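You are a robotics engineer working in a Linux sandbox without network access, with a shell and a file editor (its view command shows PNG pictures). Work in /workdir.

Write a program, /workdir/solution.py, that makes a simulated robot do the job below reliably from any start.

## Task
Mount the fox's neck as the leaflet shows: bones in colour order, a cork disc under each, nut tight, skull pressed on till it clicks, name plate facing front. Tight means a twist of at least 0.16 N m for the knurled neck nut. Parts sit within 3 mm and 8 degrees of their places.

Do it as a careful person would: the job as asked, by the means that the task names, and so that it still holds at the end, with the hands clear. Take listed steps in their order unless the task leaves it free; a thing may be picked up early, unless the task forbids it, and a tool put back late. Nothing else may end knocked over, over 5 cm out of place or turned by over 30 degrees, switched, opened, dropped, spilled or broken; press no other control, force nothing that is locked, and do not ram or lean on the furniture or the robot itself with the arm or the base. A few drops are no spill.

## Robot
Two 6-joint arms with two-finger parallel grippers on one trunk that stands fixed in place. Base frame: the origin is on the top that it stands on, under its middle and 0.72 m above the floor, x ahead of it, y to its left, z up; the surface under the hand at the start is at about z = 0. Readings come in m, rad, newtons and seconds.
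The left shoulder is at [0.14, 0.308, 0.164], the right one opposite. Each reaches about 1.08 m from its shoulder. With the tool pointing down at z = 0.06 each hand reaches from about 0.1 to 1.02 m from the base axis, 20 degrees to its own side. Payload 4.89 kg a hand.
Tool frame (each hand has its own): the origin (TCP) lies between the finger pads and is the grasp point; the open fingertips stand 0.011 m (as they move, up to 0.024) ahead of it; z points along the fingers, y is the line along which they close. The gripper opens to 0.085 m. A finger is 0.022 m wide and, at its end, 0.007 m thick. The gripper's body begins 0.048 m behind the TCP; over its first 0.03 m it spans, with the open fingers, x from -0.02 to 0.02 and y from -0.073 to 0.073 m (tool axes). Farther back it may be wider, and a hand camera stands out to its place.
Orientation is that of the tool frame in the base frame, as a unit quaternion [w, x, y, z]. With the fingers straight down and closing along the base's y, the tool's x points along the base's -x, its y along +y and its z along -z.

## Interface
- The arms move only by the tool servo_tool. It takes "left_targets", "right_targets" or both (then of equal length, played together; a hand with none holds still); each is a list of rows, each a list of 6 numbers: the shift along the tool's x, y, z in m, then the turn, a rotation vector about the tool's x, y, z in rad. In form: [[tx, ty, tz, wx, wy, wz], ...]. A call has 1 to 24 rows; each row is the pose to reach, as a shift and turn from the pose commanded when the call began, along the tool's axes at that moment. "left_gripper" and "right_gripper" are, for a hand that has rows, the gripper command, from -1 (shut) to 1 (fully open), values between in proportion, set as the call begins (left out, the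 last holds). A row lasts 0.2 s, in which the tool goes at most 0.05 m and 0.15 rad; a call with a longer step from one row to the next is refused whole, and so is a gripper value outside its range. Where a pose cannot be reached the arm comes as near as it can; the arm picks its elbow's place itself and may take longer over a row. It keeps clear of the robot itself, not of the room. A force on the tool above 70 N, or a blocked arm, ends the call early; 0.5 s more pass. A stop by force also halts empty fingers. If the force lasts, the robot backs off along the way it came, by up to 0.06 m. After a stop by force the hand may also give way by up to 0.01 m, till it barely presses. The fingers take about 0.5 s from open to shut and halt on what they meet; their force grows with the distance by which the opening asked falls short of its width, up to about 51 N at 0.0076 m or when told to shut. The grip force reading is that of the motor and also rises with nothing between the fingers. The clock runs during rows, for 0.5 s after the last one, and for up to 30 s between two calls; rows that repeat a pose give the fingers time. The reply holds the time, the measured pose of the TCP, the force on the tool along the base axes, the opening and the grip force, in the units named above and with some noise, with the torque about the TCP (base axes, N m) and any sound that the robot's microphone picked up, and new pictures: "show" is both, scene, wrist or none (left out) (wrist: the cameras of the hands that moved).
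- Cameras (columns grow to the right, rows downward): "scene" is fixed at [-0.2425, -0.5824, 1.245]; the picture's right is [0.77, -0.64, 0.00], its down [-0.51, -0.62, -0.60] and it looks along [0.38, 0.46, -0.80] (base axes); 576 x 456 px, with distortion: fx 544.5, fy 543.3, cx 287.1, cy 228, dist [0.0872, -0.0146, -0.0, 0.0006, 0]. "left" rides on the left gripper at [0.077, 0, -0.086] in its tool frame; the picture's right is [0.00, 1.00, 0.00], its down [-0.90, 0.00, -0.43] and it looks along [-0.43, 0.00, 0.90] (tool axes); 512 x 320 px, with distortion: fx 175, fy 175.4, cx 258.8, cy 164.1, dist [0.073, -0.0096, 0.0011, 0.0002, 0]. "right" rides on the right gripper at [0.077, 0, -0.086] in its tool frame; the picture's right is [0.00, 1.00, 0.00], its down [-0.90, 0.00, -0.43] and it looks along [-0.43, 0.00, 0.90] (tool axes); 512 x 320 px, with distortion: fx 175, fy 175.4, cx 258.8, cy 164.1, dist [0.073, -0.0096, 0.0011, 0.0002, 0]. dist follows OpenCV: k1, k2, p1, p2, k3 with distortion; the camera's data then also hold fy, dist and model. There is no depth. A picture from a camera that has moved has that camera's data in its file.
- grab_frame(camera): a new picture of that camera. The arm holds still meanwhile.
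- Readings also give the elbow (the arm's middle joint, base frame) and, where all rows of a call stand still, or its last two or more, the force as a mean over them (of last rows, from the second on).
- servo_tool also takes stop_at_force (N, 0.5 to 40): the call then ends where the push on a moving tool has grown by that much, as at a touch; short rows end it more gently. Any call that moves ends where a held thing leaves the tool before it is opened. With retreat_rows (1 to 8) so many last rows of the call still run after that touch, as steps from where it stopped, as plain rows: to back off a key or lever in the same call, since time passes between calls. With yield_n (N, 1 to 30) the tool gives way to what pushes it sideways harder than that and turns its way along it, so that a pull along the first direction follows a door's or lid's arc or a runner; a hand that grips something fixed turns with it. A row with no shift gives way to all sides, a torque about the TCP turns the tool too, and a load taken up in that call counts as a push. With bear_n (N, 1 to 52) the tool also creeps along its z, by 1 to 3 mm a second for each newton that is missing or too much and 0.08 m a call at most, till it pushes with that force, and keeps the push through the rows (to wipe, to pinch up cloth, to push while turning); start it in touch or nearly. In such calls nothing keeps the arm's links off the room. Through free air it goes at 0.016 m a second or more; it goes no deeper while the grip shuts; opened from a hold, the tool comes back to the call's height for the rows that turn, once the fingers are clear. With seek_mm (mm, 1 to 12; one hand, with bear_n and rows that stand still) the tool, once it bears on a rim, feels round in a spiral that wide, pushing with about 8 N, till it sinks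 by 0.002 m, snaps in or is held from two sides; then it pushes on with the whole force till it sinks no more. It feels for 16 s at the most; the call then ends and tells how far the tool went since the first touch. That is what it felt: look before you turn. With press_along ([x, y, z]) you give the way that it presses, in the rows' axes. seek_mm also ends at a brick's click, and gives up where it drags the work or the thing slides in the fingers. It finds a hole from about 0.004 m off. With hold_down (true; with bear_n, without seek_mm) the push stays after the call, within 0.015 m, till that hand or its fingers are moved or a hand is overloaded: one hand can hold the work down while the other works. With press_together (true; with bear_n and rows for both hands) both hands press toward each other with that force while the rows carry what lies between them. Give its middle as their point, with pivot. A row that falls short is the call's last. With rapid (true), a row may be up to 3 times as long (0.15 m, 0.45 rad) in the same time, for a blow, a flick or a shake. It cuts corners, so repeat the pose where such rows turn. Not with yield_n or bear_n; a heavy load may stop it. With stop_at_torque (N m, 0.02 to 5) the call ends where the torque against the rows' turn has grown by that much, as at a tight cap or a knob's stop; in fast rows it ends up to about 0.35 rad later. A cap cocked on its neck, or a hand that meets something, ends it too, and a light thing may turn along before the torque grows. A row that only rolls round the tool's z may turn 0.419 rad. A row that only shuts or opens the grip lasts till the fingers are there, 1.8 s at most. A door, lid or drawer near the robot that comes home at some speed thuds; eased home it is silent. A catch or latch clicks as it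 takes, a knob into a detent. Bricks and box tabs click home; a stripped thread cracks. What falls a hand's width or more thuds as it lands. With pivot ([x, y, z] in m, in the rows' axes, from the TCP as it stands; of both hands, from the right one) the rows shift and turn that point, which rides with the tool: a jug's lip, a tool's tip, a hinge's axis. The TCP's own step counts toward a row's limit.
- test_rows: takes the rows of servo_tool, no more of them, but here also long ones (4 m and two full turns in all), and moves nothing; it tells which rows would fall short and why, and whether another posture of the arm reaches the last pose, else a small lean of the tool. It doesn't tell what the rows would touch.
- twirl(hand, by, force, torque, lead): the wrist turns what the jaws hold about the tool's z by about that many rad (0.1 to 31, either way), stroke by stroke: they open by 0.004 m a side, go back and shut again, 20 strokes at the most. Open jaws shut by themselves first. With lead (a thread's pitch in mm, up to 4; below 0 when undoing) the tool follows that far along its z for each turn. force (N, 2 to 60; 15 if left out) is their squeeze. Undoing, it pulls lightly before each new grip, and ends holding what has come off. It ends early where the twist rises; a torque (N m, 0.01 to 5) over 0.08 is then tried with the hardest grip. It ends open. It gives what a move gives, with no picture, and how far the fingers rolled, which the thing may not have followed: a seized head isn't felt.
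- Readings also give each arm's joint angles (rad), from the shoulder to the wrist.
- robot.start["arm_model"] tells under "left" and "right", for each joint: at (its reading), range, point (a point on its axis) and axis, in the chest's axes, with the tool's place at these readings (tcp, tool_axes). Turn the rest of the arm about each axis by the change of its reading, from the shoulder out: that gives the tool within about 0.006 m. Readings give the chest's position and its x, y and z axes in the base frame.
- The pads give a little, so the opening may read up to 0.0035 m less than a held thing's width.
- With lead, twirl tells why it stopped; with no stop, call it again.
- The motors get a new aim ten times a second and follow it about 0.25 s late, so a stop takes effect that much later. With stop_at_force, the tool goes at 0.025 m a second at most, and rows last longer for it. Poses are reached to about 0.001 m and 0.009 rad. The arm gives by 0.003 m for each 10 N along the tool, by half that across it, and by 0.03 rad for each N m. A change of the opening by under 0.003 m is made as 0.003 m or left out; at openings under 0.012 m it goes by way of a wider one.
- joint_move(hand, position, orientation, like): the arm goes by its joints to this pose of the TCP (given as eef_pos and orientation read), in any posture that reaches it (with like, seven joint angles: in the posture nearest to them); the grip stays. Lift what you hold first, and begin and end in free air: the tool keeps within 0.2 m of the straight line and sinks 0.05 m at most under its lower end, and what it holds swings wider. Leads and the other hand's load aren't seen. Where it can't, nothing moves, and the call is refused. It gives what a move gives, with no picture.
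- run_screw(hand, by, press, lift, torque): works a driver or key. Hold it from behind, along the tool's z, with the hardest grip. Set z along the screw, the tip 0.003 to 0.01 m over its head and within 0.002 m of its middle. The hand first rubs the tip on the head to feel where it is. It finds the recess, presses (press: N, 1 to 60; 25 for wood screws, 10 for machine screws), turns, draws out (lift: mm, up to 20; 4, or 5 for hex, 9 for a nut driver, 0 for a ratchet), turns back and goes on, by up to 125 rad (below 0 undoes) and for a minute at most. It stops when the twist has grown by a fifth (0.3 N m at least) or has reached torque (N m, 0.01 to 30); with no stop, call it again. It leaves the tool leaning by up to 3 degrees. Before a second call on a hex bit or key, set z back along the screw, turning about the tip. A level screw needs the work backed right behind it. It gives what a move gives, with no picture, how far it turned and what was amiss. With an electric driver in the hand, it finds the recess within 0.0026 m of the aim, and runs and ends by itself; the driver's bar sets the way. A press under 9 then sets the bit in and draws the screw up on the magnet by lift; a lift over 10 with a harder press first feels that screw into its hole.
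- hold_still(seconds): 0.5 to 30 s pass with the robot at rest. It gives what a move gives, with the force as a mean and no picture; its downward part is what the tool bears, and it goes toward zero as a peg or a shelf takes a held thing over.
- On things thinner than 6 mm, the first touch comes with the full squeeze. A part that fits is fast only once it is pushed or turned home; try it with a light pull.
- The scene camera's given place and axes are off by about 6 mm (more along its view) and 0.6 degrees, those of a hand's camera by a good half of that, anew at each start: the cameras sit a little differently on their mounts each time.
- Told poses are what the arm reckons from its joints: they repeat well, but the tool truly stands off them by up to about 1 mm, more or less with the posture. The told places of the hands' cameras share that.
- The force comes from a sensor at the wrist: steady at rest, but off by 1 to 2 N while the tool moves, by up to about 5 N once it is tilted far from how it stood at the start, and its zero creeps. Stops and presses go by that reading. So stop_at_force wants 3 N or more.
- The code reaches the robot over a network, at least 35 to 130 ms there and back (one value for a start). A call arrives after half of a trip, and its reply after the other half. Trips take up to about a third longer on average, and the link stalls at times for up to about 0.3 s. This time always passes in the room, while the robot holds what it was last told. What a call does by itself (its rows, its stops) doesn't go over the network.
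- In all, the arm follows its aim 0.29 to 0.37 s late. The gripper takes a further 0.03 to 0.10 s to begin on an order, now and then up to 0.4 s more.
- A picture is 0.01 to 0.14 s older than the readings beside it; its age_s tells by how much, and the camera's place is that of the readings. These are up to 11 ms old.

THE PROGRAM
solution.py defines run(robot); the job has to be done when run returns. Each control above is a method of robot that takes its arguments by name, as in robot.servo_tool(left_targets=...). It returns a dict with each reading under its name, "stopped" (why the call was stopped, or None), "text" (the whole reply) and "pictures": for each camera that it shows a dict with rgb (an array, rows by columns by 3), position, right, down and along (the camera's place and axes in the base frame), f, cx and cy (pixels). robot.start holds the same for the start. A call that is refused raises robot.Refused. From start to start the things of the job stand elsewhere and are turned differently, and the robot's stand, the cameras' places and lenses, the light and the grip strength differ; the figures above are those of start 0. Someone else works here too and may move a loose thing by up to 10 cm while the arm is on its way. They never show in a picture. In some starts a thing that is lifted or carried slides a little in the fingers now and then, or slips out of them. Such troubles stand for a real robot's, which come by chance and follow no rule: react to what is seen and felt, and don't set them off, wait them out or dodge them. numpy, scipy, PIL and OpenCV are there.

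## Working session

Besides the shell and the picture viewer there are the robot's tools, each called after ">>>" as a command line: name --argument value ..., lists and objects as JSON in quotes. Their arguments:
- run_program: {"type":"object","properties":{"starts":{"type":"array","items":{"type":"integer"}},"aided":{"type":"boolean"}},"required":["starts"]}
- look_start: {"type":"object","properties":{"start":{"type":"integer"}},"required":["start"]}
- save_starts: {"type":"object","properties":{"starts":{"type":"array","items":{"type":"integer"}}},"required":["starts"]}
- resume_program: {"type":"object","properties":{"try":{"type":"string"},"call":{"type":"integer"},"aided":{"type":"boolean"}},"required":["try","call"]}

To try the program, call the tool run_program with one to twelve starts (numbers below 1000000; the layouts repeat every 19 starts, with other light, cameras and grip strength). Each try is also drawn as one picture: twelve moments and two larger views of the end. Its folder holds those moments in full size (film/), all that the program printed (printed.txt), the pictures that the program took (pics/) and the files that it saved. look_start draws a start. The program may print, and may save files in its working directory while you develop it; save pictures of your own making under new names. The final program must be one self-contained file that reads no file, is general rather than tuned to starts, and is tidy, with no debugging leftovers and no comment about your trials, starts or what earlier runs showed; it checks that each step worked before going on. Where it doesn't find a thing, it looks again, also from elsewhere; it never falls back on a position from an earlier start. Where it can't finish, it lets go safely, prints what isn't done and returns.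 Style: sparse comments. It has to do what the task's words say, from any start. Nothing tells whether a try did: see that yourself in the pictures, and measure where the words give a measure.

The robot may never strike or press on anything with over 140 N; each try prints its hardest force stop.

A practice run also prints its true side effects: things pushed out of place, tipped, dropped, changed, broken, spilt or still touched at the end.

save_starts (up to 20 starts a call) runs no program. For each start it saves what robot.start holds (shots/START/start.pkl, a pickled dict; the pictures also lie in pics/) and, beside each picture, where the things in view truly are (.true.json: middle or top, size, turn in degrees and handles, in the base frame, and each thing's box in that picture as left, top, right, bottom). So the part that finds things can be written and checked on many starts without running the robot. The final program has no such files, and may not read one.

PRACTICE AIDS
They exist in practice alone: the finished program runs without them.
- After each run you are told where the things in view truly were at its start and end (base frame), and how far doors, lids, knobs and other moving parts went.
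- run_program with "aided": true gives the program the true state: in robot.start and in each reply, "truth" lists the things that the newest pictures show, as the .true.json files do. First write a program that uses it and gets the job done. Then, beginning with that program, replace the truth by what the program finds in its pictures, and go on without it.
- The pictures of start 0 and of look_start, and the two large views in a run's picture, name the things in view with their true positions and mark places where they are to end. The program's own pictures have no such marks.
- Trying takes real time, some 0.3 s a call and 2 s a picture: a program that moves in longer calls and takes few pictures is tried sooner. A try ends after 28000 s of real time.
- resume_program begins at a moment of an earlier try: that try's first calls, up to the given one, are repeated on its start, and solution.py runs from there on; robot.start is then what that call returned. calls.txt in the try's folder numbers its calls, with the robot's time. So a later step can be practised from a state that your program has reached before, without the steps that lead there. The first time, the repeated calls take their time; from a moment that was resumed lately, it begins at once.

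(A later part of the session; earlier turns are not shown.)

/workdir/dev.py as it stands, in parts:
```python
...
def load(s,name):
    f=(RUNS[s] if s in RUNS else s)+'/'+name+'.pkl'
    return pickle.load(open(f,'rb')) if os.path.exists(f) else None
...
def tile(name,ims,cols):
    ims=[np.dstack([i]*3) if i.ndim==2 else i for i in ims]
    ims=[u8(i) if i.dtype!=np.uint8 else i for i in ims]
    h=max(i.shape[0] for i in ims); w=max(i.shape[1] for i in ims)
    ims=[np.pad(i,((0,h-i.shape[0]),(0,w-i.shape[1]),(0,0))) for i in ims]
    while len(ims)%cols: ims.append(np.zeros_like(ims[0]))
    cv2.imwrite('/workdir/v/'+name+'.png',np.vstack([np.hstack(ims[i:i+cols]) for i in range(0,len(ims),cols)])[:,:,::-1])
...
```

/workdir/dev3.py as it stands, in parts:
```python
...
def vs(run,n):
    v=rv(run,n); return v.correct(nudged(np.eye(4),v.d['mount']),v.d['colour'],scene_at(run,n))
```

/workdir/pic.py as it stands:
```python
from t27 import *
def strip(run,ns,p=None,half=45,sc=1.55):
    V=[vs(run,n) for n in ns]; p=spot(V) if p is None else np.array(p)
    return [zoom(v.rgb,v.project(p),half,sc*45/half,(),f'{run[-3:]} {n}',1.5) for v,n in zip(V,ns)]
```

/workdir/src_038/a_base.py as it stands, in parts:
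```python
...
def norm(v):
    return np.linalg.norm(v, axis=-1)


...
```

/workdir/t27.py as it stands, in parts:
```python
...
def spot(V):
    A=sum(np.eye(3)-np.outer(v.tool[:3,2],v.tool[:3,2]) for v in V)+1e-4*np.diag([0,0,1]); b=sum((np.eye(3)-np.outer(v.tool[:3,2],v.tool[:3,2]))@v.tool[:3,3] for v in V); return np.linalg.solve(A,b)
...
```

```bash
cd /workdir && cat src/k_job.py | head -600
```

```text
# The job.

TIGHT = 0.18
FIRM = 60
# The skull's top and the underside of its jaw, from its seat, before it has clicked home.
CROWN = np.array([0.003, 0, 0.047])
JAW = np.array([0.09, 0, 0.0045])


class Job(Handler):
    def over_rod(self, yaw):
        return flat(*ROD_FOOT[:2], ROD_LENGTH, yaw)

    def check_plinth(self, arm, views):
        """Calls for a new survey, once for each step, if the plinth does not show where it stood."""
        T, score = slide(views, PLINTH, arm.plinth, (6, 4, 3, 2))
        note('plinth %.2f %.1f' % (score, gap(T, arm.plinth)[0] * 1e3))  #dbg
        if score < 0.1 + 60 * gap(T, arm.plinth)[0] and self.doubted_at != len(self.scene.mounted):
            self.doubted_at = len(self.scene.mounted)
            raise Missed('the plinth is not where it stood')

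    def present(self, arm, target):
        """Carries the held part to a pose, and measures there how it lies in the fingers."""
        arm.travel(target @ inv(arm.in_hand))
        part, views = arm.part, [arm.look()]
        if part is not SKULL:
            self.check_plinth(arm, views)
        spread = [0.003, 0.0007, 0.002, 0.02, 0.05, 0.04 * bool(part.period)]
        if part is NUT:
            spread = [0.002, 0.0007, 0, 0, 0, 0]
        T, score = refine(views, part, arm.part_pose, spread, (6, 4, 2.5, 1.5, 1.5))
        D = inv(arm.part_pose) @ T  #dbg
        note('in hand', part.name, (put(D, part.grip) - part.grip) * 1e3, np.degrees(rotvec(D[:3, :3])), '%.2f' % score)  #dbg
        if score < 0.3 and part not in (PLATE, DISC):
            raise Trouble(f'the {part.name} has shifted in the fingers')
        if score >= 0.3 and not (part is PLATE and gap(T, arm.part_pose)[0] < 0.002):
            arm.in_hand = inv(arm.pose) @ T

    def find_hole(self, arm, target, spacing):
        """Lowers the held part until the rod's tip is in its hole; returns the force in free air."""
        for offset in np.r_[ring(0, 0.004, 1), ring(spacing, 0.004, 6), ring(2 * spacing, 0.004, 12)]:
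            over = moved(target, offset)
            arm.move(moved(arm.aim, UP * max(over[2, 3] - arm.part_pose[2, 3], 0)), over @ inv(arm.in_hand), step=0.01)
            arm.settle(over)
            unloaded = arm.force
            if not arm.feel(-UP * 0.012, 3.5, 0.0012) or arm.part_pose[2, 3] < target[2, 3] - 0.004:
                return unloaded
        raise Missed(f'the {arm.part.name} did not go onto the rod')

    def slide_down(self, arm, height, unloaded, bears):
        """Guides the held part down the rod to a height, giving way to the rod's side push.

        Where it bears on something at that height, it has to be felt to do so.
        """
        stalls, end = 0, height - 0.007 * bears
        while arm.part_pose[2, 3] > end + 0.0012:
            on_taper = arm.part_pose[2, 3] > arm.plinth[2, 3] + SQUARE_LENGTH - 0.006
            way = min(arm.part_pose[2, 3] - height - 0.006, 0.03 if on_taper else 0.06)
            step = 0.002 if on_taper else 0.005
            if way < 0.004:
                way, step = arm.part_pose[2, 3] - end, 0.0015
            if arm.feel(-UP * way, 4 + 1.5 * stalls, step):
                if arm.part_pose[2, 3] < height + 0.004:
                    return
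                stalls += 1
                if stalls > 8:
                    raise Trouble(f'the {arm.part.name} sticks on the rod')
            push = (arm.force - unloaded) * [1, 1, 0]
            if norm(push) > 1.2:
                arm.follow([moved(arm.aim, push / norm(push) * min(0.0002 * norm(push), 0.001))])
        if bears:
            raise Missed(f'nothing was felt under the {arm.part.name}')

    def insert(self, arm, mouth, least, most):
        """Lowers the held part into a close fit, where it has to sink by between two depths."""
        over = moved(mouth, UP * 0.005)
        arm.move(moved(over, UP * 0.015) @ inv(arm.in_hand), over @ inv(arm.in_hand), step=0.01)
        arm.settle(over)
        for radius, force in ((0, 4), (0, 10), (0.002, 4), (0.004, 4), (0, 10)):
            if radius:
                arm.seek(8, radius)
            if not arm.feel(UP * (mouth[2, 3] - most - arm.part_pose[2, 3]), force, 0.0015):
                break
            if arm.part_pose[2, 3] < mouth[2, 3] - least:
                return
        raise Missed(f'the {arm.part.name} did not go into its place')

    def thread(self, arm, part):
        """Slips the collar, a disc or a bone over the rod."""
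        self.pick(part)
        tip = arm.plinth @ self.over_rod(self.rod_yaw(arm) - np.pi)
        height = (arm.plinth @ self.scene.seat(part))[2, 3]
        if arm.grasp.T[2, 2] < -0.95:
            # The rod fits only this far between fingers that point straight down.
            height = max(height + 0.002, tip[2, 3] - 0.06)
        elif part is DISC:
            height += 0.0045
        self.present(arm, moved(tip, UP * 0.03))
        self.slide_down(arm, height, self.find_hole(arm, tip, 0.0015), part is not DISC)

    def set_plate(self, arm):
        seat, plate = self.scene.seat(PLATE), self.whereabouts(PLATE)
        if not plate.upright:
            self.lay_ready(plate)
        self.make_way(arm)
        views = []
        for shift in (0, -0.05):
            arm.travel(arm.plinth @ moved(seat, (shift, 0, 0.06)) @ mounting_grasp(PLATE, 0, 0).T, OPEN)
            views.append(arm.look())
        plinth, share = sight_slot(views, arm.plinth)
        note('slot', put(plinth, SLOT_FLOOR) * 1e3, np.degrees(yaw_of(plinth)), '%.2f' % share)  #dbg
        if share < 0.4:
            raise Missed('the slot was not seen')
        self.pick(PLATE)
        self.present(arm, plinth @ moved(seat, (-0.03, 0, 0.031)))
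        self.insert(arm, plinth @ moved(seat, -UP * SLOT_FLOOR[2]), 0.0065, 0.017)

    def set_nut(self, arm):
        self.pick(NUT)
        tip = arm.plinth @ self.over_rod(np.pi)
        self.present(arm, moved(tip, UP * 0.03))
        self.insert(arm, tip, 0.008, 0.026)

    def touch(self, arm, surface, opening):
        """Feels for a surface with the fingertips; returns how far above its expected pose it is."""
        tool = surface @ pose(UP * fingertip(opening), hand_axes(np.pi, 0))
        arm.travel(moved(tool, UP * 0.035), opening)
        if not arm.feel(-UP * 0.025, 4):
            arm.feel(-UP * 0.02, 4, 0.0015)
        note('touch %.1f' % ((arm.pose[2, 3] - tool[2, 3]) * 1e3))  #dbg
        return arm.pose[2, 3] - tool[2, 3]

    def bears_twist(self, arm):
        """Whether the nut between the fingers resists a slow turn with the twist that is asked for."""
        unloaded = arm.twist
        arm.grip(NUT.width - 0.01)
        for _ in range(25):
            note('twist %.3f' % (arm.twist - unloaded))  #dbg
            if arm.twist - unloaded > TIGHT or not arm.has_part():
                break
            arm.follow([arm.aim @ flat(0, 0, 0, 0.002)])
        tight = arm.twist - unloaded > TIGHT
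        arm.grip(arm.grasp.opening)
        return tight

    def tighten(self, arm):
        """Runs the nut down until it is tight, and feels that it is down."""
        seat = arm.plinth @ self.scene.mounted[-1].T @ flat(0, 0, 0, -np.pi / 2)
        arm.grasp = mounting_grasp(NUT, 0, 0, 0.006)
        working = seat @ arm.grasp.T

        def reach_down():
            arm.travel(moved(working, UP * 0.04), arm.grasp.opening)
            if arm.feel(-UP * 0.04, 4):
                raise Trouble('the fingers did not get round the nut')

        reach_down()
        for _ in range(6):
            stopped = arm.twirl(2, TIGHT + 0.04)
            arm.grip(arm.grasp.opening)
            if stopped and self.bears_twist(arm):
                break
            arm.move(working)
        else:
            raise Trouble('the nut is not tight')
        arm.release()
        if self.touch(arm, moved(seat, UP * NUT.height), 0.013) > 0.003:
            reach_down()
            arm.twirl(-1.5, 1.0)
            arm.release()
            raise Trouble('the nut jammed before it was down')
        arm.withdraw()

    def push(self, arm, force):
        """Pushes down until the skull clicks, the force is reached or the fingers slide; then eases off."""
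        touching, unloaded = arm.pose, arm.force[2]
        while not self.clicked and arm.force[2] - unloaded < force and gap(arm.pose, touching)[0] < 0.004:
            if arm.follow([moved(arm.aim, -UP * 0.002)]):
                break
        arm.follow([arm.pose])

    def prop_snout(self, arm):
        """Puts the shut fingers under the skull's jaw; returns the way back, or None if there is no way."""
        for yaw in (-2.0, -2.1, -1.9):
            shelf = arm.plinth @ self.scene.seat(SKULL) @ pose(JAW, hand_axes(yaw, 1.47)) @ pose((-0.011, 0, -0.008))
            below = moved(shelf, -UP * 0.011)
            beside = below @ pose((0, 0, -0.037))
            if arm.try_travel(beside, 0):
                arm.move(below, shelf, step=0.008)
                return below, beside
        return None

    def press_skull(self, arm, helper):
        """Sets the skull on the rod and presses it until it clicks."""
        self.pick(SKULL)
        self.clicked = False
        tip, seat = arm.plinth @ self.over_rod(np.pi / 2), arm.plinth @ self.scene.seat(SKULL)
        self.present(arm, moved(tip, UP * 0.035))
        self.slide_down(arm, seat[2, 3] + 0.002, self.find_hole(arm, tip, 0.001), True)
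        note('seated skull', (arm.part_pose - seat)[:3, 3] * 1e3)  #dbg
        self.snap(arm, helper, seat)  #dbg
    def snap(self, arm, helper, seat):  #dbg
        arm.grip(0)
        self.push(arm, 0.35 * arm.reading('grip_force'))
        skull, arm.part = Thing(SKULL, seat, 0), None
        self.scene.loose.append(skull)
        # A harder push may slide the pads, and the loose skull nods forward unless its snout is propped.
        way_back = not self.clicked and self.prop_snout(helper)
        if way_back:
            arm.release()
            helper.look()  #dbg
            if abs(self.touch(arm, seat @ pose(CROWN), 0)) < 0.007:
                self.push(arm, FIRM)
            helper.look()  #dbg
            arm.withdraw()
            helper.move(*way_back, step=0.01)
        else:
            self.push(arm, FIRM)
            arm.release()
        if not self.clicked:
            raise Trouble('the skull did not click')
        self.scene.loose.remove(skull)
        self.scene.mount(SKULL)

    def confirm(self, views):
        """Makes sure that the part mounted last sits in its place; if not, it counts as loose again."""
        last = self.scene.mounted[-1]
        seat = Thing(last.part, self.scene.plinth @ last.T)

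        def sits(thing):
            return thing and np.less(gap(thing.T, seat.T), (0.01, 0.1)).all()

        if views and sits(self.scene.sight_last(views)):
            return
        views = self.look_round(seat.middle, 3)
        seen = self.scene.sight_last(views)
        if sits(seen):
            return
        self.scene.mounted.pop()
        if seen:
            self.scene.loose.append(seen)
            raise Trouble(f'the {last.part.name} sits askew')
        self.scene.identify(views, seat)
        raise Missed(f'the {last.part.name} is not in its place')

    def mount(self, number):
        part, views = STEPS[number], []
        arm = self.arm_for(part)
        if part is SKULL:
            return self.press_skull(arm, self.right)
        if len(self.scene.mounted) == number:
            if part is PLATE:
                self.set_plate(arm)
            elif part is NUT:
                self.set_nut(arm)
            else:
                self.thread(arm, part)
            note('seated', part.name, (arm.part_pose - arm.plinth @ self.scene.seat(part))[:3, 3] * 1e3)  #dbg
            self.scene.mount(part)
            arm.release()
            if part is not PLATE:
                views = [arm.look()]
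        self.confirm(views)
        if part is NUT:
            self.make_way(arm)
            self.tighten(arm)

    def attempt(self, name, action, *arguments):
        """Runs an action; returns the trouble that it met, if any."""
        try:
            action(*arguments)
        except Exception as trouble:
            print(f'{name}: {trouble}')
            note('TROUBLE', trouble, '' if isinstance(trouble, Trouble) else traceback.format_exc())  #dbg
            return trouble
        return None

    def persist(self, number):
        """Mounts one part, in several tries if need be; returns whether it is done."""
        name, measured = STEPS[number].name, number > 0
        for _ in range(9):
            note('STEP', number, name); keep_state(self, number)  #dbg
            if not any(arm.part for arm in self.arms):
                measured = measured or not self.attempt('survey', self.prepare)
                if measured:
                    trouble = self.attempt(name, self.mount, number)
                    if not trouble:
                        return True
                    measured = not isinstance(trouble, Missed)
            self.attempt('freeing the hands', self.recover)
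        return False

    def run(self):
        for number in range(len(STEPS)):
            if not self.persist(number):
                print('Not done:', ', '.join(part.name for part in STEPS[number:]))
                break
        else:
            print('Done.')
        for arm in self.arms:
            if arm.part:
                self.attempt('letting go', self.set_down, arm, arm.part_pose[2, 3] - BOARD_TOP)
            self.attempt('parking', self.park, arm)


def run(robot):
    Job(robot).run()
```

```bash
cd /workdir && cat src/j_handler.py | head -420; cat t27.py | head -40
```

```text
# Picking things up and putting them down.

CRAMPED = 10


class Handler(Cell):
    def arm_for(self, part):
        return self.right if part in BONES + [NUT] else self.left

    def mounting_grasps(self, thing):
        """The grasps from which a thing can go straight to its place, the handiest first."""
        part = thing.part
        if not thing.upright:
            return []
        on_stand = self.scene.stand_under(part, thing.T)
        from_above = part in (PLATE, NUT, SKULL) or part is DISC and not on_stand
        liked = 0.6 if self.arm_for(part) is self.left else 0.0
        turns = liked - np.pi - yaw_of(thing.T) + np.radians(sorted(range(-165, 181, 15), key=abs))
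        return [mounting_grasp(part, turn, 0 if from_above else TILT, -np.inf if on_stand else 0)
                for turn in ([0] if part.period else turns)]

    def rated(self, arm, thing, grasps, least=0.0025, without=None):
        """The grasps that leave the hand some room on its way down, each with that room (up to 7 mm)."""
        room, wide = arm.measurer([thing, without]), hand_balls(OPEN)
        for grasp in grasps:
            narrow, spare = hand_balls(grasp.opening), 0.007
            for rise, balls, need in [(0, narrow, 0), (0.015, narrow, 0), (0.035, narrow, 0), (HOVER, wide, 0.01)]:
                if spare > least:
                    spare = min(spare, room(arm.linkage.inverse(moved(thing.T @ grasp.T, UP * rise)), balls) - need)
            if spare > least:
                yield spare, grasp

    def best_reached(self, thing, choices):
        """Of choices (cost, arm, grasp), the arm and grasp of the cheapest that has a way there."""
        for _, arm, grasp in sorted(choices, key=lambda choice: choice[0])[:6]:
            if arm.route(moved(thing.T @ grasp.T, UP * HOVER), OPEN):
                return arm, grasp
        return None

    def pick(self, part):
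        """Gets a part into the hand that mounts it."""
        arm = self.arm_for(part)
        for _ in range(10):
            thing = self.whereabouts(part)
            self.make_way(arm)
            choice = self.best_reached(thing, [(-round(spare / 0.0015), arm, grasp) for spare, grasp
                                               in self.rated(arm, thing, self.mounting_grasps(thing))])
            if not choice or self.scene.balked(thing) > 1:
                self.lay_ready(thing)
            elif self.take(thing, *choice):
                return
        raise Trouble(f'the {part.name} could not be picked up')

    def lay_ready(self, thing, neighbours=7):
        """Moves a thing to a free place and stands it up, or else drags it clear or takes away what is in the way."""
        for arm in self.arms:
            self.park(arm)
        grasps, choices = list(loose_grasps(thing, self.scene.floor(thing.middle))), []
        for arm in self.nearer_first(thing.middle):
            for spare, grasp in self.rated(arm, thing, grasps, -0.0015):
                for fault, _ in ways_down(thing.part, inv(grasp.T), grasp.opening)[:1]:
                    cost = fault + 100 * grasp.leeway - 60 * spare + CRAMPED * (spare < 0.002)
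                    choices.append((round(cost, 1), arm, grasp))
        cramped = not self.best_reached(thing, [choice for choice in choices if choice[0] < CRAMPED / 2])
        if cramped != self.scene.balked(thing) % 2 and self.drag(thing):
            return
        choice = self.best_reached(thing, choices)
        if choice:
            note('lay ready', thing.part.name, choice[0].side, 'of', len(choices), 'width %.1f' % (choice[1].width * 1e3))  #dbg
            if self.take(thing, *choice):
                self.put_down(choice[0])
            return
        for other in sorted(self.scene.loose, key=lambda t: norm(t.middle - thing.middle))[1:1 + neighbours]:
            if any(any(self.rated(arm, thing, grasps, -0.0015, other)) for arm in self.arms):
                self.lay_ready(other, 0) if other.sure else self.examine(other)
                return
        thing.sure = 0
        if not self.drag(thing):
            raise Trouble(f'the {thing.part.name} lies where no hand gets at it')

    def drag(self, thing):
        """Pinches a thing anyhow and draws it toward the open; returns whether a hand got there."""
        if thing.part is SKULL or self.scene.stand_under(thing.part, thing.T) or self.scene.from_rod(thing.T) < 0.01:
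            return False
        way = self.scene.way_out(thing)
        grasps = list(rough_grasps(thing, self.scene.floor(thing.middle), way))
        drawn = Thing(thing.part, moved(thing.T, way))
        choice = self.best_reached(thing, [(-round(spare / 0.003), arm, grasp) for arm in self.nearer_first(thing.middle)
                                           for spare, grasp in self.rated(arm, thing, grasps, -0.0015)
                                           if any(self.rated(arm, drawn, [grasp], 0, thing))])
        if not choice:
            return False
        arm, grasp = choice
        note('drag', thing.part.name, arm.side, thing.middle * 1e3, way * 1e3, 'width %.0f' % (grasp.width * 1e3))  #dbg
        arm.travel(moved(thing.T @ grasp.T, UP * HOVER), grasp.opening)
        self.scene.balks.append(thing.middle)
        arm.grasp, thing.T, thing.sure = grasp, moved(thing.T, way / 2), 0
        if not arm.feel(-UP * HOVER, 4, 0.003):
            arm.grip(0)
            if norm(arm.force) < 15:
                arm.feel(way + UP * 0.003, 8)
        arm.release()
        return True

    def take(self, thing, arm, grasp):
        """Looks at a thing from above and picks it up; returns False if it is not as was thought."""
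        part, expected = thing.part, thing.T
        arm.travel(moved(thing.T @ grasp.T, UP * HOVER), OPEN)
        views = [arm.look()]
        self.scene.recheck(views, 0.15)
        self.scene.find_missing(views)
        if thing in self.scene.loose and part in (SKULL, PLATE) and thing.upright:
            self.measure_closely(arm, thing, views)
        shift, turn = gap(thing.T, expected)
        if (thing not in self.scene.loose or not thing.sure or shift > 0.012 or turn > 0.4
                or not any(self.rated(arm, thing, [grasp], -0.002))):
            return False
        tool = thing.T @ grasp.T
        note('take', part.name, thing.T[:3, 3] * 1e3, np.degrees(rotvec(thing.T[:3, :3])), 'yaw %.2f tilt %.2f' % (wrap(np.arctan2(-tool[0, 1], tool[1, 1])), np.arcsin(tool[2, 0])))  #dbg
        arm.grasp, thing.sure = grasp, 0
        self.scene.balks.append(thing.middle)
        arm.move(moved(tool, UP * 0.05), moved(tool, UP * 0.035), opening=grasp.opening)
        arm.feel(-UP * 0.027, 4)
        arm.feel(UP * (tool[2, 3] - arm.aim[2, 3]), 4, 0.002)
        if arm.pose[2, 3] > tool[2, 3] + 0.003:
            arm.withdraw()
            raise Trouble(f'the fingers met something on the way to the {part.name}')
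        arm.grip(grasp.width - grasp.leeway - 0.003)
        if not arm.has_part() or abs(arm.reading('gripper_width') - grasp.width + MM) > grasp.leeway:
            self.scene.misses += [thing] * (part is not SKULL)
            arm.release()
            raise Trouble(f'the {part.name} did not sit in the fingers as it should')
        self.scene.loose.remove(thing)
        self.scene.balks.clear()
        arm.part, arm.in_hand = part, inv(arm.pose) @ thing.T
        across = put(arm.in_hand, part.core)[:, 1]
        arm.in_hand[1, 3] -= (across.min() + across.max()) / 2
        if not part.period:
            arm.in_hand = arm.in_hand @ flat(0, 0, 0, np.arctan2(grasp.T[0, 1], -grasp.T[1, 1]))
        arm.move(moved(arm.aim, UP * 0.015), moved(arm.aim, UP * HOVER), step=0.01)
        return True

    def measure_closely(self, arm, thing, views):
        """Measures the skull or the standing plate from both sides."""
        hover = arm.aim
        for side in (1, -1):
            if any(arm.try_travel(moved(hover, hover[:3, 1] * side * way + UP * 0.01)) for way in (0.05, 0.03)):
                views.append(arm.look())
        arm.travel(hover)
        if thing.part is SKULL:
            thing.T, score = refine(views, SKULL, thing.T, [0.003, 0.003, 0.002, 0.1, 0.1, 0.1], (6, 4, 3, 2, 1.5))
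        else:
            shape = HOLDER if self.scene.stand_under(PLATE, thing.T) else PLATE
            T, score = refine(views, shape, thing.T, [0.003, 0.003, 0, 0, 0, 0.03], (4, 3, 2, 1.5))
            thing.T = plate_way_round(views, T, T)
        note('measured closely %.2f' % score)  #dbg
        if score < 0.3:
            thing.sure = 0

    def free_places(self, arm):
        """Poses in which the held part can be let go, such that it is then easy to take hold of."""
        part, user = arm.part, self.arm_for(arm.part)
        room, boxes, hand = arm.measurer(), self.scene.obstacles(), hand_balls(arm.grasp.opening)
        spots = [spot for spot in grid(self.scene.board, BOARD_HALF - 0.04, BOARD_TOP, 0.03).reshape(-1, 3)
                 if boxes.reach(spot) > 0.02 and (abs(spot[1]) < 0.13 or self.nearer_first(spot)[0] is user)]
        spots.sort(key=lambda spot: 0.1 * norm(spot - arm.part_pose[:3, 3]) - min(boxes.reach(spot), 0.08))
        yaws = yaw_of(self.scene.plinth @ self.scene.seat(part)) + ALL_ROUND
        for _, way in ways_down(part, arm.in_hand, arm.grasp.opening):
            cradles = [t.T for t in self.scene.stands if t.part is part is SKULL and lean_of(way) < 0.01]
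            for T in itertools.chain(cradles, (flat(*spot, yaw) @ way for spot in spots for yaw in yaws)):
                tool, stood = T @ inv(arm.in_hand), Thing(part, flat(*T[:3, 3], yaw_of(T)))
                needs = (tool, 0.004), (moved(tool, UP * HOVER), 0.004), (tool @ pose(-UP * HOVER), 0.01)
                if (all(room(arm.linkage.inverse(U), hand) > need for U, need in needs)
                        and (any(T is U for U in cradles) or boxes.distance(carried(T, part_balls(part))) > 0.012)
                        and (lean_of(T) > 0.6 or any(self.rated(user, stood, self.mounting_grasps(stood))))):
                    yield T

    def put_down(self, arm):
        for place in itertools.islice(self.free_places(arm), 10):
            note('put down', arm.part.name, place[:3, 3] * 1e3, 'yaw %.0f lean %.0f' % (np.degrees(yaw_of(place)), np.degrees(lean_of(place))))  #dbg
            if arm.try_travel(moved(place, UP * HOVER) @ inv(arm.in_hand)):
                return self.set_down(arm, HOVER)
        raise Trouble(f'there is no free place for the {arm.part.name}')

    def set_down(self, arm, height):
        """Lowers the held part by about a height until it touches, and lets go."""
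        if not arm.feel(-UP * (height - 0.008), 4):
            arm.feel(-UP * 0.014, 3.5, 0.0015)
        self.scene.loose.append(Thing(arm.part, arm.part_pose, 0))
        arm.release()

    def recover(self):
        """Frees both hands after a mishap."""
        for arm in self.arms:
            if gap(arm.aim, arm.pose)[0] > 0.002:
                arm.move(arm.pose)
            if arm.part:
                on_rod = self.scene.from_rod(arm.part_pose) < 0.02
                clear = self.scene.plinth[2, 3] + ROD_LENGTH + 0.02 if on_rod else 0.08
                arm.move(moved(arm.aim, UP * max(clear - arm.part_pose[2, 3], 0)), step=0.01)
                self.put_down(arm)
            elif arm.grasp and arm.measurer()(arm.joints, arm.balls()) < 0.006:
                arm.release()
from t8 import *
import dev,sys,glob,time
def sides(view,sc):
    m=view.silhouette(sc.plinth,PLINTH.solids)-view.silhouette(sc.plinth,[oblong(*(PLINTH_HALF-0.001),0)])
    return cv2.dilate((m>0).astype(np.uint8)|view.silhouette(sc.plinth,[SLOT_MOUTH]),np.ones((3,3),np.uint8))
def scorer(views,sc):
    maps=[]
    for v in views:
        dark=np.clip((0.6 - v.rgb.max(2) / v.level) / 0.35, 0, 1); lab=cv2.morphologyEx(PLATE.label(v).astype(np.float32),cv2.MORPH_CLOSE,np.ones((5,5)))
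        d=(dark-0.35)*v.free; d=np.where(sides(v,sc),np.minimum(d,0),d)-0.5*lab
        maps.append((d,(1.5*lab-0.5)*v.free-d))
    def score(T):
        s=0
        for v,(d,l) in zip(views,maps):
            k=(norm(v.T[:3,3]-T[:3,3])/v.f[0])**2/(.056*.029)
            s+=d[v.silhouette(T,PLATE.solids)>0].sum()
            if put(inv(T),v.T[:3,3])[1]>0.005: s+=l[v.silhouette(T,[LABEL])>0].sum()
        return s/1000
    return score
def tumble(score,part,T,n=250,seed=0):
    ch=np.random.default_rng(seed); best=score(T),T; mid=part.core.mean(0)
    for size in np.geomspace(1,0.08,n):
        U=nudged(best[1],ch.normal(0,size,6)*np.repeat([0.004,0.25],3)*(ch.random(6)<0.5),mid)
        s=score(U)
        if s>best[0]: best=s,U
    return best
def twins(T):
    middle = UP * PLATE.height / 2
    return [T @ pose(middle, np.diag(signs)) @ pose(-middle) for signs in ((1, 1, 1), (-1, -1, 1), (1, -1, -1), (-1, 1, -1))]
SETS=[('030_start52',[19,20,21]),('030_start52',[29,30,31]),('030_start52',[33,34,35]),('030_start52',[40,41,42]),('030_start52',[66,67,68]),('030_start52',[89,90,91]),('030_start52',[92,93,94]),('030_start52',[53,54,55]),('030_start52',[25,26,27]),('027_start104',[21,22,23]),('028_start108',[1,2,3]),('028_start108',[21,22,23]),('028_start108',[34,35,36]),('028_start108',[70,71,72])]
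def spot(V):
    A=sum(np.eye(3)-np.outer(v.tool[:3,2],v.tool[:3,2]) for v in V)+1e-4*np.diag([0,0,1]); b=sum((np.eye(3)-np.outer(v.tool[:3,2],v.tool[:3,2]))@v.tool[:3,3] for v in V); return np.linalg.solve(A,b)
if __name__=='__main__':
  ims=[]
  for run,ns in SETS:
    V=[vs(run,n) for n in ns]; sc=scene_at(run,ns[-1]); sc.misses=[]; sc.mounted=[t for t in sc.mounted if t.part is not PLATE]; sc.loose=[t for t in sc.loose if t.part is not PLATE]
    p=spot(V); t0=time.time()
    G=[T for _,T in sc.sightings(V,PLATE,PLATE.rests,flat(p[0],p[1],.02),(0.05,0.05))[:8]]
    if not G: continue
    score=scorer(V,sc)
```

```bash
cd /workdir && ls runs/039_start58/pics | grep png | tr '\n' ' ' | sed 's/.png//g; s/_right/r/g; s/_left/l/g; s/_scene/s/g' | head -c 3000; echo; cat src/h_grasp.py | head -220
```

```text
000l 000r 000s 004r 007r 009l 012l 016r 019r 021r 025l 028l 030l 033l 042l 056l 060l 062l 065l 067l 069l 079l 087l 091l 094l 098l 106l 121l 125r 133r 148r 152l 159l 173l 176r 184r 198r 202l 209l 224l 227r 235r 248r 251l 259l 271l 275r 282r 295r 298l 306l 317l 321r 328r 338r 341l 348l 362l 365r 372r 383r 386l 394l 405l 408r 416r 424r 427l 434l 444l 447r 454r 465r 467r 477l 479l 482l 484l 487l 491l 493l 495l 497l 499l 504l 520r 522r 526r 528r 530r 535r 551r 553r 556r 558r 560r 563r 578r 580r 583r 585r 587r 590r 605r 607r 610r 612r 614r 617r 632r 634r 637r 639r 641r 644r 659r 661r 664r 666r 668r 672r 687r 689r 692r 694r 696r 699r 713r 716r 718r 720r 722r 725r 735r 737r 739r 741r 743r 749r 765r 767r 769r 771r 773r 776r 791r 793r 795r 797r 799r 802r 816r 818r 820r 823r 825r 828r 842r 844r 846r 848r 850r 854r 864r 866r 868r 870r 872r 882r 884r 886r 888r 890r 893r 900r 909r 940l 942l 944l 953l 


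# Ways to hold a thing and to lay it down.

TILT = 0.87  # The lean at which the hand and its camera pass beside the rod.
HOVER = 0.06
ALL_ROUND = np.radians(sorted(range(-150, 181, 30), key=abs))


class Grasp:
    """The tool's pose in a part's frame, and how wide the part is between the pads, give or take a leeway."""

    def __init__(self, T, width, leeway=0.004, wide=False):
        self.T, self.width, self.leeway = T, width, leeway
        self.opening = min(width + leeway + (0.022 if wide or width < 0.01 else 0.006), OPEN)


def mounting_grasp(part, turn, tilt, lowest=-np.inf):
    """With no turn, the wrist is toward the part's -x."""
    R = hand_axes(np.pi + turn, tilt)
    finger_end = np.array([-0.011 if tilt else 0, 0, fingertip(part.width)])
    return Grasp(pose(np.r_[part.grip[:2], max(part.low, lowest)] - R @ finger_end, R), part.width, wide=part is SKULL)


def pinch(points, R, inset):
    """The tool's pose and the width for taking a convex shape at its widest, with the pads reaching past it by inset."""
    across, lean = points @ R[:, 1], np.sign(R[2, 0].round(3))
    pinched = (points[across > across.max() - MM].mean(0) + points[across < across.min() + MM].mean(0)) / 2
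    return pose(pinched, R) @ pose((lean * (0.011 - inset), 0, inset - fingertip(np.ptp(across)))), np.ptp(across)


def loose_grasps(thing, floor):
    """Grasps that close along a level line, for a thing that lies any way up."""
    part = thing.part
    axes = [axis for axis in thing.T[:3, part.axes].T if abs(axis[2]) < (0.8 if part.period else 0.95)]
    yaws = [np.arctan2(y, x) + turn for x, y, _ in axes[:3 if part is PLATE else 1] for turn in (0, np.pi)]
    holds = [(SNOUT if part is SKULL else part.core, inset, tilt) for inset in (0.007, 0.003)
             for tilt in (0, 0.45, -0.3, 0.8, -0.7, 1.05, 0.05, -0.05)]
    if part is SKULL:
        holds += [(NAPE, 0.011, 0), (NAPE, 0.006, 0)]
    for (piece, inset, tilt), yaw in itertools.product(holds, yaws or ALL_ROUND):
        T, width = pinch(put(thing.T, piece), hand_axes(yaw, tilt), inset)
        lift = max(floor - put(T, oblong(0.011, 0, fingertip(width)))[:, 2].min(), 0)
        over_cheeks = part is SKULL and T[:3, 2] @ thing.T[:3, 0] > 0.35
        if lift < 0.0025 and not over_cheeks:
            yield Grasp(inv(thing.T) @ moved(T, UP * lift), width, 0.009 if piece is SNOUT else 0.004)
    if part in BONES + [PLATE] and thing.upright:
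        # A bone's body stands out above all wings, and the plate's top above the plinth.
        x, z, width = (0, 0.025, part.width) if part is PLATE else (-0.003, 0.0128, 0.021)
        for yaw in (0, np.pi):
            yield Grasp(pose((x, 0, z + fingertip(width)), hand_axes(yaw, 0)), width)


def rough_grasps(thing, floor, way):
    """Grasps round the whole of a thing, some of them off its middle along a way."""
    low = np.r_[thing.middle[:2], max(floor + MM, thing.middle[2] - 0.007)]
    for share, tilt, yaw in itertools.product((0, 0.15, 0.3), (0, 0.45), np.arctan2(way[1], way[0]) + ALL_ROUND):
        tips = pose(low + share * way, hand_axes(yaw, tilt))
        across = put(inv(tips) @ thing.T, thing.part.core)[:, 1]
        T = tips @ pose((0.011 * bool(tilt), (across.min() + across.max()) / 2, -fingertip(0)))
        yield Grasp(inv(thing.T) @ T, np.ptp(across))


def ways_down(part, in_hand, opening):
    """Poses over the ground from which a held part may be let go, with their faults; the most upright first."""
    leans = itertools.product(np.radians(range(-60, 61, 15)), np.radians(range(-60, 61, 30)))
    balls, ways = carried(inv(in_hand), hand_balls(opening)), []
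    upright = [np.eye(3)] * bool(in_hand[2, 2] < -np.cos(TILT + 0.05))
    for R in upright + [hand_axes(0, tilt) @ rot((roll, 0, 0)) @ in_hand[:3, :3] for tilt, roll in leans]:
        hand = carried(part.resting(R), balls)
        drop = max(0, (hand[:, 3] + 0.008 * (hand[:, 3] > 0.01) - hand[:, 2]).max())
        if drop < (0.035 if part is COLLAR else 0.015):
            ways.append((lean_of(R) + 10 * drop, moved(part.resting(R), UP * drop)))
    return sorted(ways, key=lambda way: way[0])
```

```bash
cd /workdir && cat > q1.py <<'E'
from pic import *
run='039_start58'
groups=[[479,482,484,487],[491,493,495,497,499,504],[520,522,526,528,530,535],[551,553,556,558,560,563],[578,580,583,585,587,590],[605,607,610,612,614,617],[632,634,637,639,641,644],[659,661,664,666,668,672]]
ims=[]
for g in groups:
    V=[vs(run,n) for n in g]; p=spot(V[-4:-1]); print(g,(p*1e3).round(0))
    s=strip(run,g,p,45,2.2); ims+=s+[np.zeros_like(s[0])]*(6-len(s))
tile(ims,6)
E
grep -n "def tile" -A8 t8.py dev.py | head -20; python q1.py 2>&1 | tail -n 12 | head -20
```

```text
dev.py:10:def tile(name,ims,cols):
dev.py-11-    ims=[np.dstack([i]*3) if i.ndim==2 else i for i in ims]
dev.py-12-    ims=[u8(i) if i.dtype!=np.uint8 else i for i in ims]
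dev.py-13-    h=max(i.shape[0] for i in ims); w=max(i.shape[1] for i in ims)
dev.py-14-    ims=[np.pad(i,((0,h-i.shape[0]),(0,w-i.shape[1]),(0,0))) for i in ims]
dev.py-15-    while len(ims)%cols: ims.append(np.zeros_like(ims[0]))
dev.py-16-    cv2.imwrite('/workdir/v/'+name+'.png',np.vstack([np.hstack(ims[i:i+cols]) for i in range(0,len(ims),cols)])[:,:,::-1])
dev.py-17-def zoom(img,centre,half,sc,pts=(),label='',gain=1):
dev.py-18-    hx,hy=(half,half) if np.isscalar(half) else half
Traceback (most recent call last):
  File "/workdir/q1.py", line 6, in <module>
    V=[vs(run,n) for n in g]; p=spot(V[-4:-1]); print(g,(p*1e3).round(0))
       ~~^^^^^^^
  File "/workdir/dev3.py", line 23, in vs
    v=rv(run,n); return v.correct(nudged(np.eye(4),v.d['mount']),v.d['colour'],scene_at(run,n))
  File "/workdir/dev3.py", line 3, in rv
    d=pickle.load(open(f'/workdir/runs/{run}/v{n:03d}.pkl','rb')); h=d['hand']; l=d['last']
                  ~~~~^^^^^^^^^^^^^^^^^^^^^^^^^^^^^^^^^^^^^^^^^^
FileNotFoundError: [Errno 2] No such file or directory: '/workdir/runs/039_start58/v479.pkl'
```

```bash
cd /workdir && ls runs/039_start58/pics | head -8; cat runs/039_start58/pics/520_right.json | head -c 900; echo; cat > fp.py <<'E'
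import json,glob,numpy as np,cv2
from dev import tile
class P:
    def __init__(s,run,n):
        f=sorted(glob.glob(f'/workdir/runs/{run}/pics/{n:03d}_*.png'))[0]; s.n=n
        s.rgb=cv2.imread(f)[:,:,::-1]; s.d=d=json.load(open(f[:-4]+'.json'))
        s.R=np.array([d['right'],d['down'],d['along']]).T; s.p=np.array(d['position'])
        Rt=s.R@np.array([[0,1,0],[-.9,0,-.43],[-.43,0,.9]]); s.z=Rt[:,2]/np.linalg.norm(Rt[:,2]); s.tcp=s.p-Rt@[.077,0,-.086]
    def project(s,x):
        c=(np.array(x)-s.p)@s.R; u=c[:2]/c[2]; r=u@u
        return u*(1+.073*r-.0096*r*r)*175+[258.8,164]
def spot(V):
    A=sum(np.eye(3)-np.outer(v.z,v.z) for v in V)+1e-4*np.diag([0,0,1]); b=sum((np.eye(3)-np.outer(v.z,v.z))@v.tcp for v in V); return np.linalg.solve(A,b)
def crop(v,p,half=40,size=200,gain=1.5):
    c=v.project(p); k=size/2/half
    im=cv2.warpAffine(np.ascontiguousarray(v.rgb),np.array([[k,0,size/2-k*c[0]],[0,k,size/2-k*c[1]]]),(size,size),flags=cv2.INTER_CUBIC)
    im=np.clip(im*gain,0,255).astype(np.uint8); cv2.putText(im,str(v.n),(3,14),0,.45,(255,255,0)); return im
E
cat > q1.py <<'E'
from fp import *
run='039_start58'
groups=[[465,467],[479,482,484,487],[491,493,495,497,499,504],[520,522,526,528,530,535],[551,553,556,558,560,563],[578,580,583,585,587,590],[605,607,610,612,614,617],[632,634,637,639,641,644]]
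ims=[]
for g in groups:
    V=[P(run,n) for n in g]; p=spot(V[-4:-1]) if len(g)>2 else V[0].tcp-[0,0,.06]; print(g,(p*1e3).round(0))
    s=[crop(v,p,35,170) for v in V]; ims+=s+[np.zeros_like(s[0])]*(6-len(s))
tile('c',ims,6)
E
python q1.py 2>&1 | tail -n 12 | head -20
```

```text
000_left.json
000_left.png
000_right.json
000_right.png
000_scene.json
000_scene.png
004_right.json
004_right.png
{"position": [0.4824, 0.0564, 0.1609], "right": [0.8639, -0.5035, 0.0027], "down": [-0.3712, -0.6332, 0.6792], "along": [-0.3403, -0.5878, -0.7339], "f": 175.0, "cx": 258.8, "cy": 164.1, "fy": 175.4, "dist": [0.073, -0.0096, 0.0011, 0.0002, 0], "model": "radial", "age_s": 0.029}
[465, 467] [300. 135. 202.]
[479, 482, 484, 487] [372.  47.  17.]
[491, 493, 495, 497, 499, 504] [447.  20.  19.]
[520, 522, 526, 528, 530, 535] [420. -48.  28.]
[551, 553, 556, 558, 560, 563] [420. -48.  24.]
[578, 580, 583, 585, 587, 590] [420. -47.  20.]
[605, 607, 610, 612, 614, 617] [420. -48.  21.]
[632, 634, 637, 639, 641, 644] [420. -48.  20.]
```

View /workdir/v/c.png

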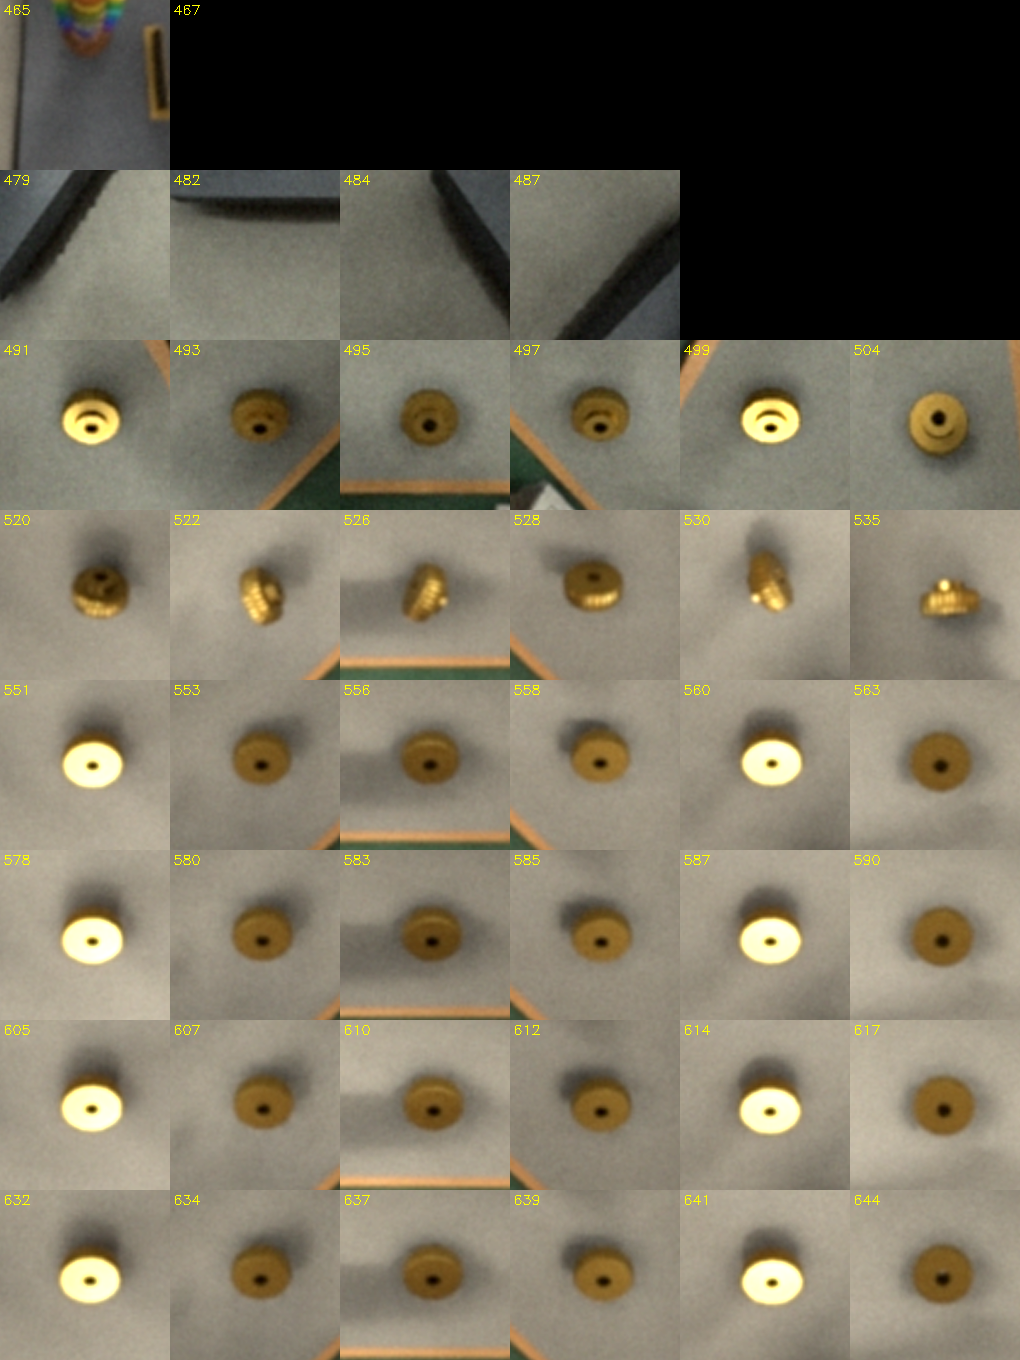

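```bash
cd /workdir && grep -n "NUT\|class Nut\|class Brass" src/*.py | head -40; cat > q1.py <<'E'
from fp import *
run='039_start58'
groups=[[659,661,664,666,668,672],[687,689,692,694,696,699],[713,716,718,720,722,725],[735,737,739,741,743,749],[765,767,769,771,773,776],[791,793,795,797,799,802],[816,818,820,823,825,828],[842,844,846,848,850,854],[864,866,868,870,872],[882,884,886,888,890,893]]
ims=[]
for g in groups:
    V=[P(run,n) for n in g]; p=spot(V[1:5]); print(g,(p*1e3).round(0))
    s=[crop(v,p,35,140) for v in V]; ims+=s+[np.zeros_like(s[0])]*(6-len(s))
ims+=[crop(P(run,477),P(run,477).tcp-[0,0,.06],35,140),crop(P(run,467),P(run,467).tcp-[0,0,.06],35,140),crop(P(run,900),P(run,900).tcp,45,140),crop(P(run,909),[.3,.08,.23],45,140),crop(P(run,953),[.3,.08,.23],60,140)]
tile('c',ims,6)
E
python q1.py 2>&1 | tail -n 12 | head -20
```

```text
src/b_parts.py:170:NUT = Part('nut', [drum((13, 5), (13, 13)), drum((6, 0), (6, 5))], 41, 0.57, 26, (0, 0, 9), low=2.4, period=0, hole=6,
src/g_scene.py:12:STEPS = [COLLAR, PLATE] + [part for neck_bone in BONES for part in (DISC, neck_bone)] + [NUT, SKULL]
src/g_scene.py:238:        spread = [0.001, 0.001, 0.004 if part is NUT else 0.001, 0, 0, 0.1 * bool(part.period)]
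src/j_handler.py:10:        return self.right if part in BONES + [NUT] else self.left
src/j_handler.py:18:        from_above = part in (PLATE, NUT, SKULL) or part is DISC and not on_stand
src/k_job.py:31:        if part is NUT:
src/k_job.py:121:        self.pick(NUT)
src/k_job.py:138:        arm.grip(NUT.width - 0.01)
src/k_job.py:151:        arm.grasp = mounting_grasp(NUT, 0, 0, 0.006)
src/k_job.py:169:        if self.touch(arm, moved(seat, UP * NUT.height), 0.013) > 0.003:
src/k_job.py:256:            elif part is NUT:
src/k_job.py:266:        if part is NUT:
[659, 661, 664, 666, 668, 672] [420. -48.  20.]
[687, 689, 692, 694, 696, 699] [420. -48.  29.]
[713, 716, 718, 720, 722, 725] [420. -78.  21.]
[735, 737, 739, 741, 743, 749] [420. -78.  20.]
[765, 767, 769, 771, 773, 776] [ 420. -109.   25.]
[791, 793, 795, 797, 799, 802] [ 420. -108.   21.]
[816, 818, 820, 823, 825, 828] [ 421. -108.   20.]
[842, 844, 846, 848, 850, 854] [ 420. -108.   20.]
[864, 866, 868, 870, 872] [ 421. -107.   18.]
[882, 884, 886, 888, 890, 893] [ 440. -107.   18.]
```

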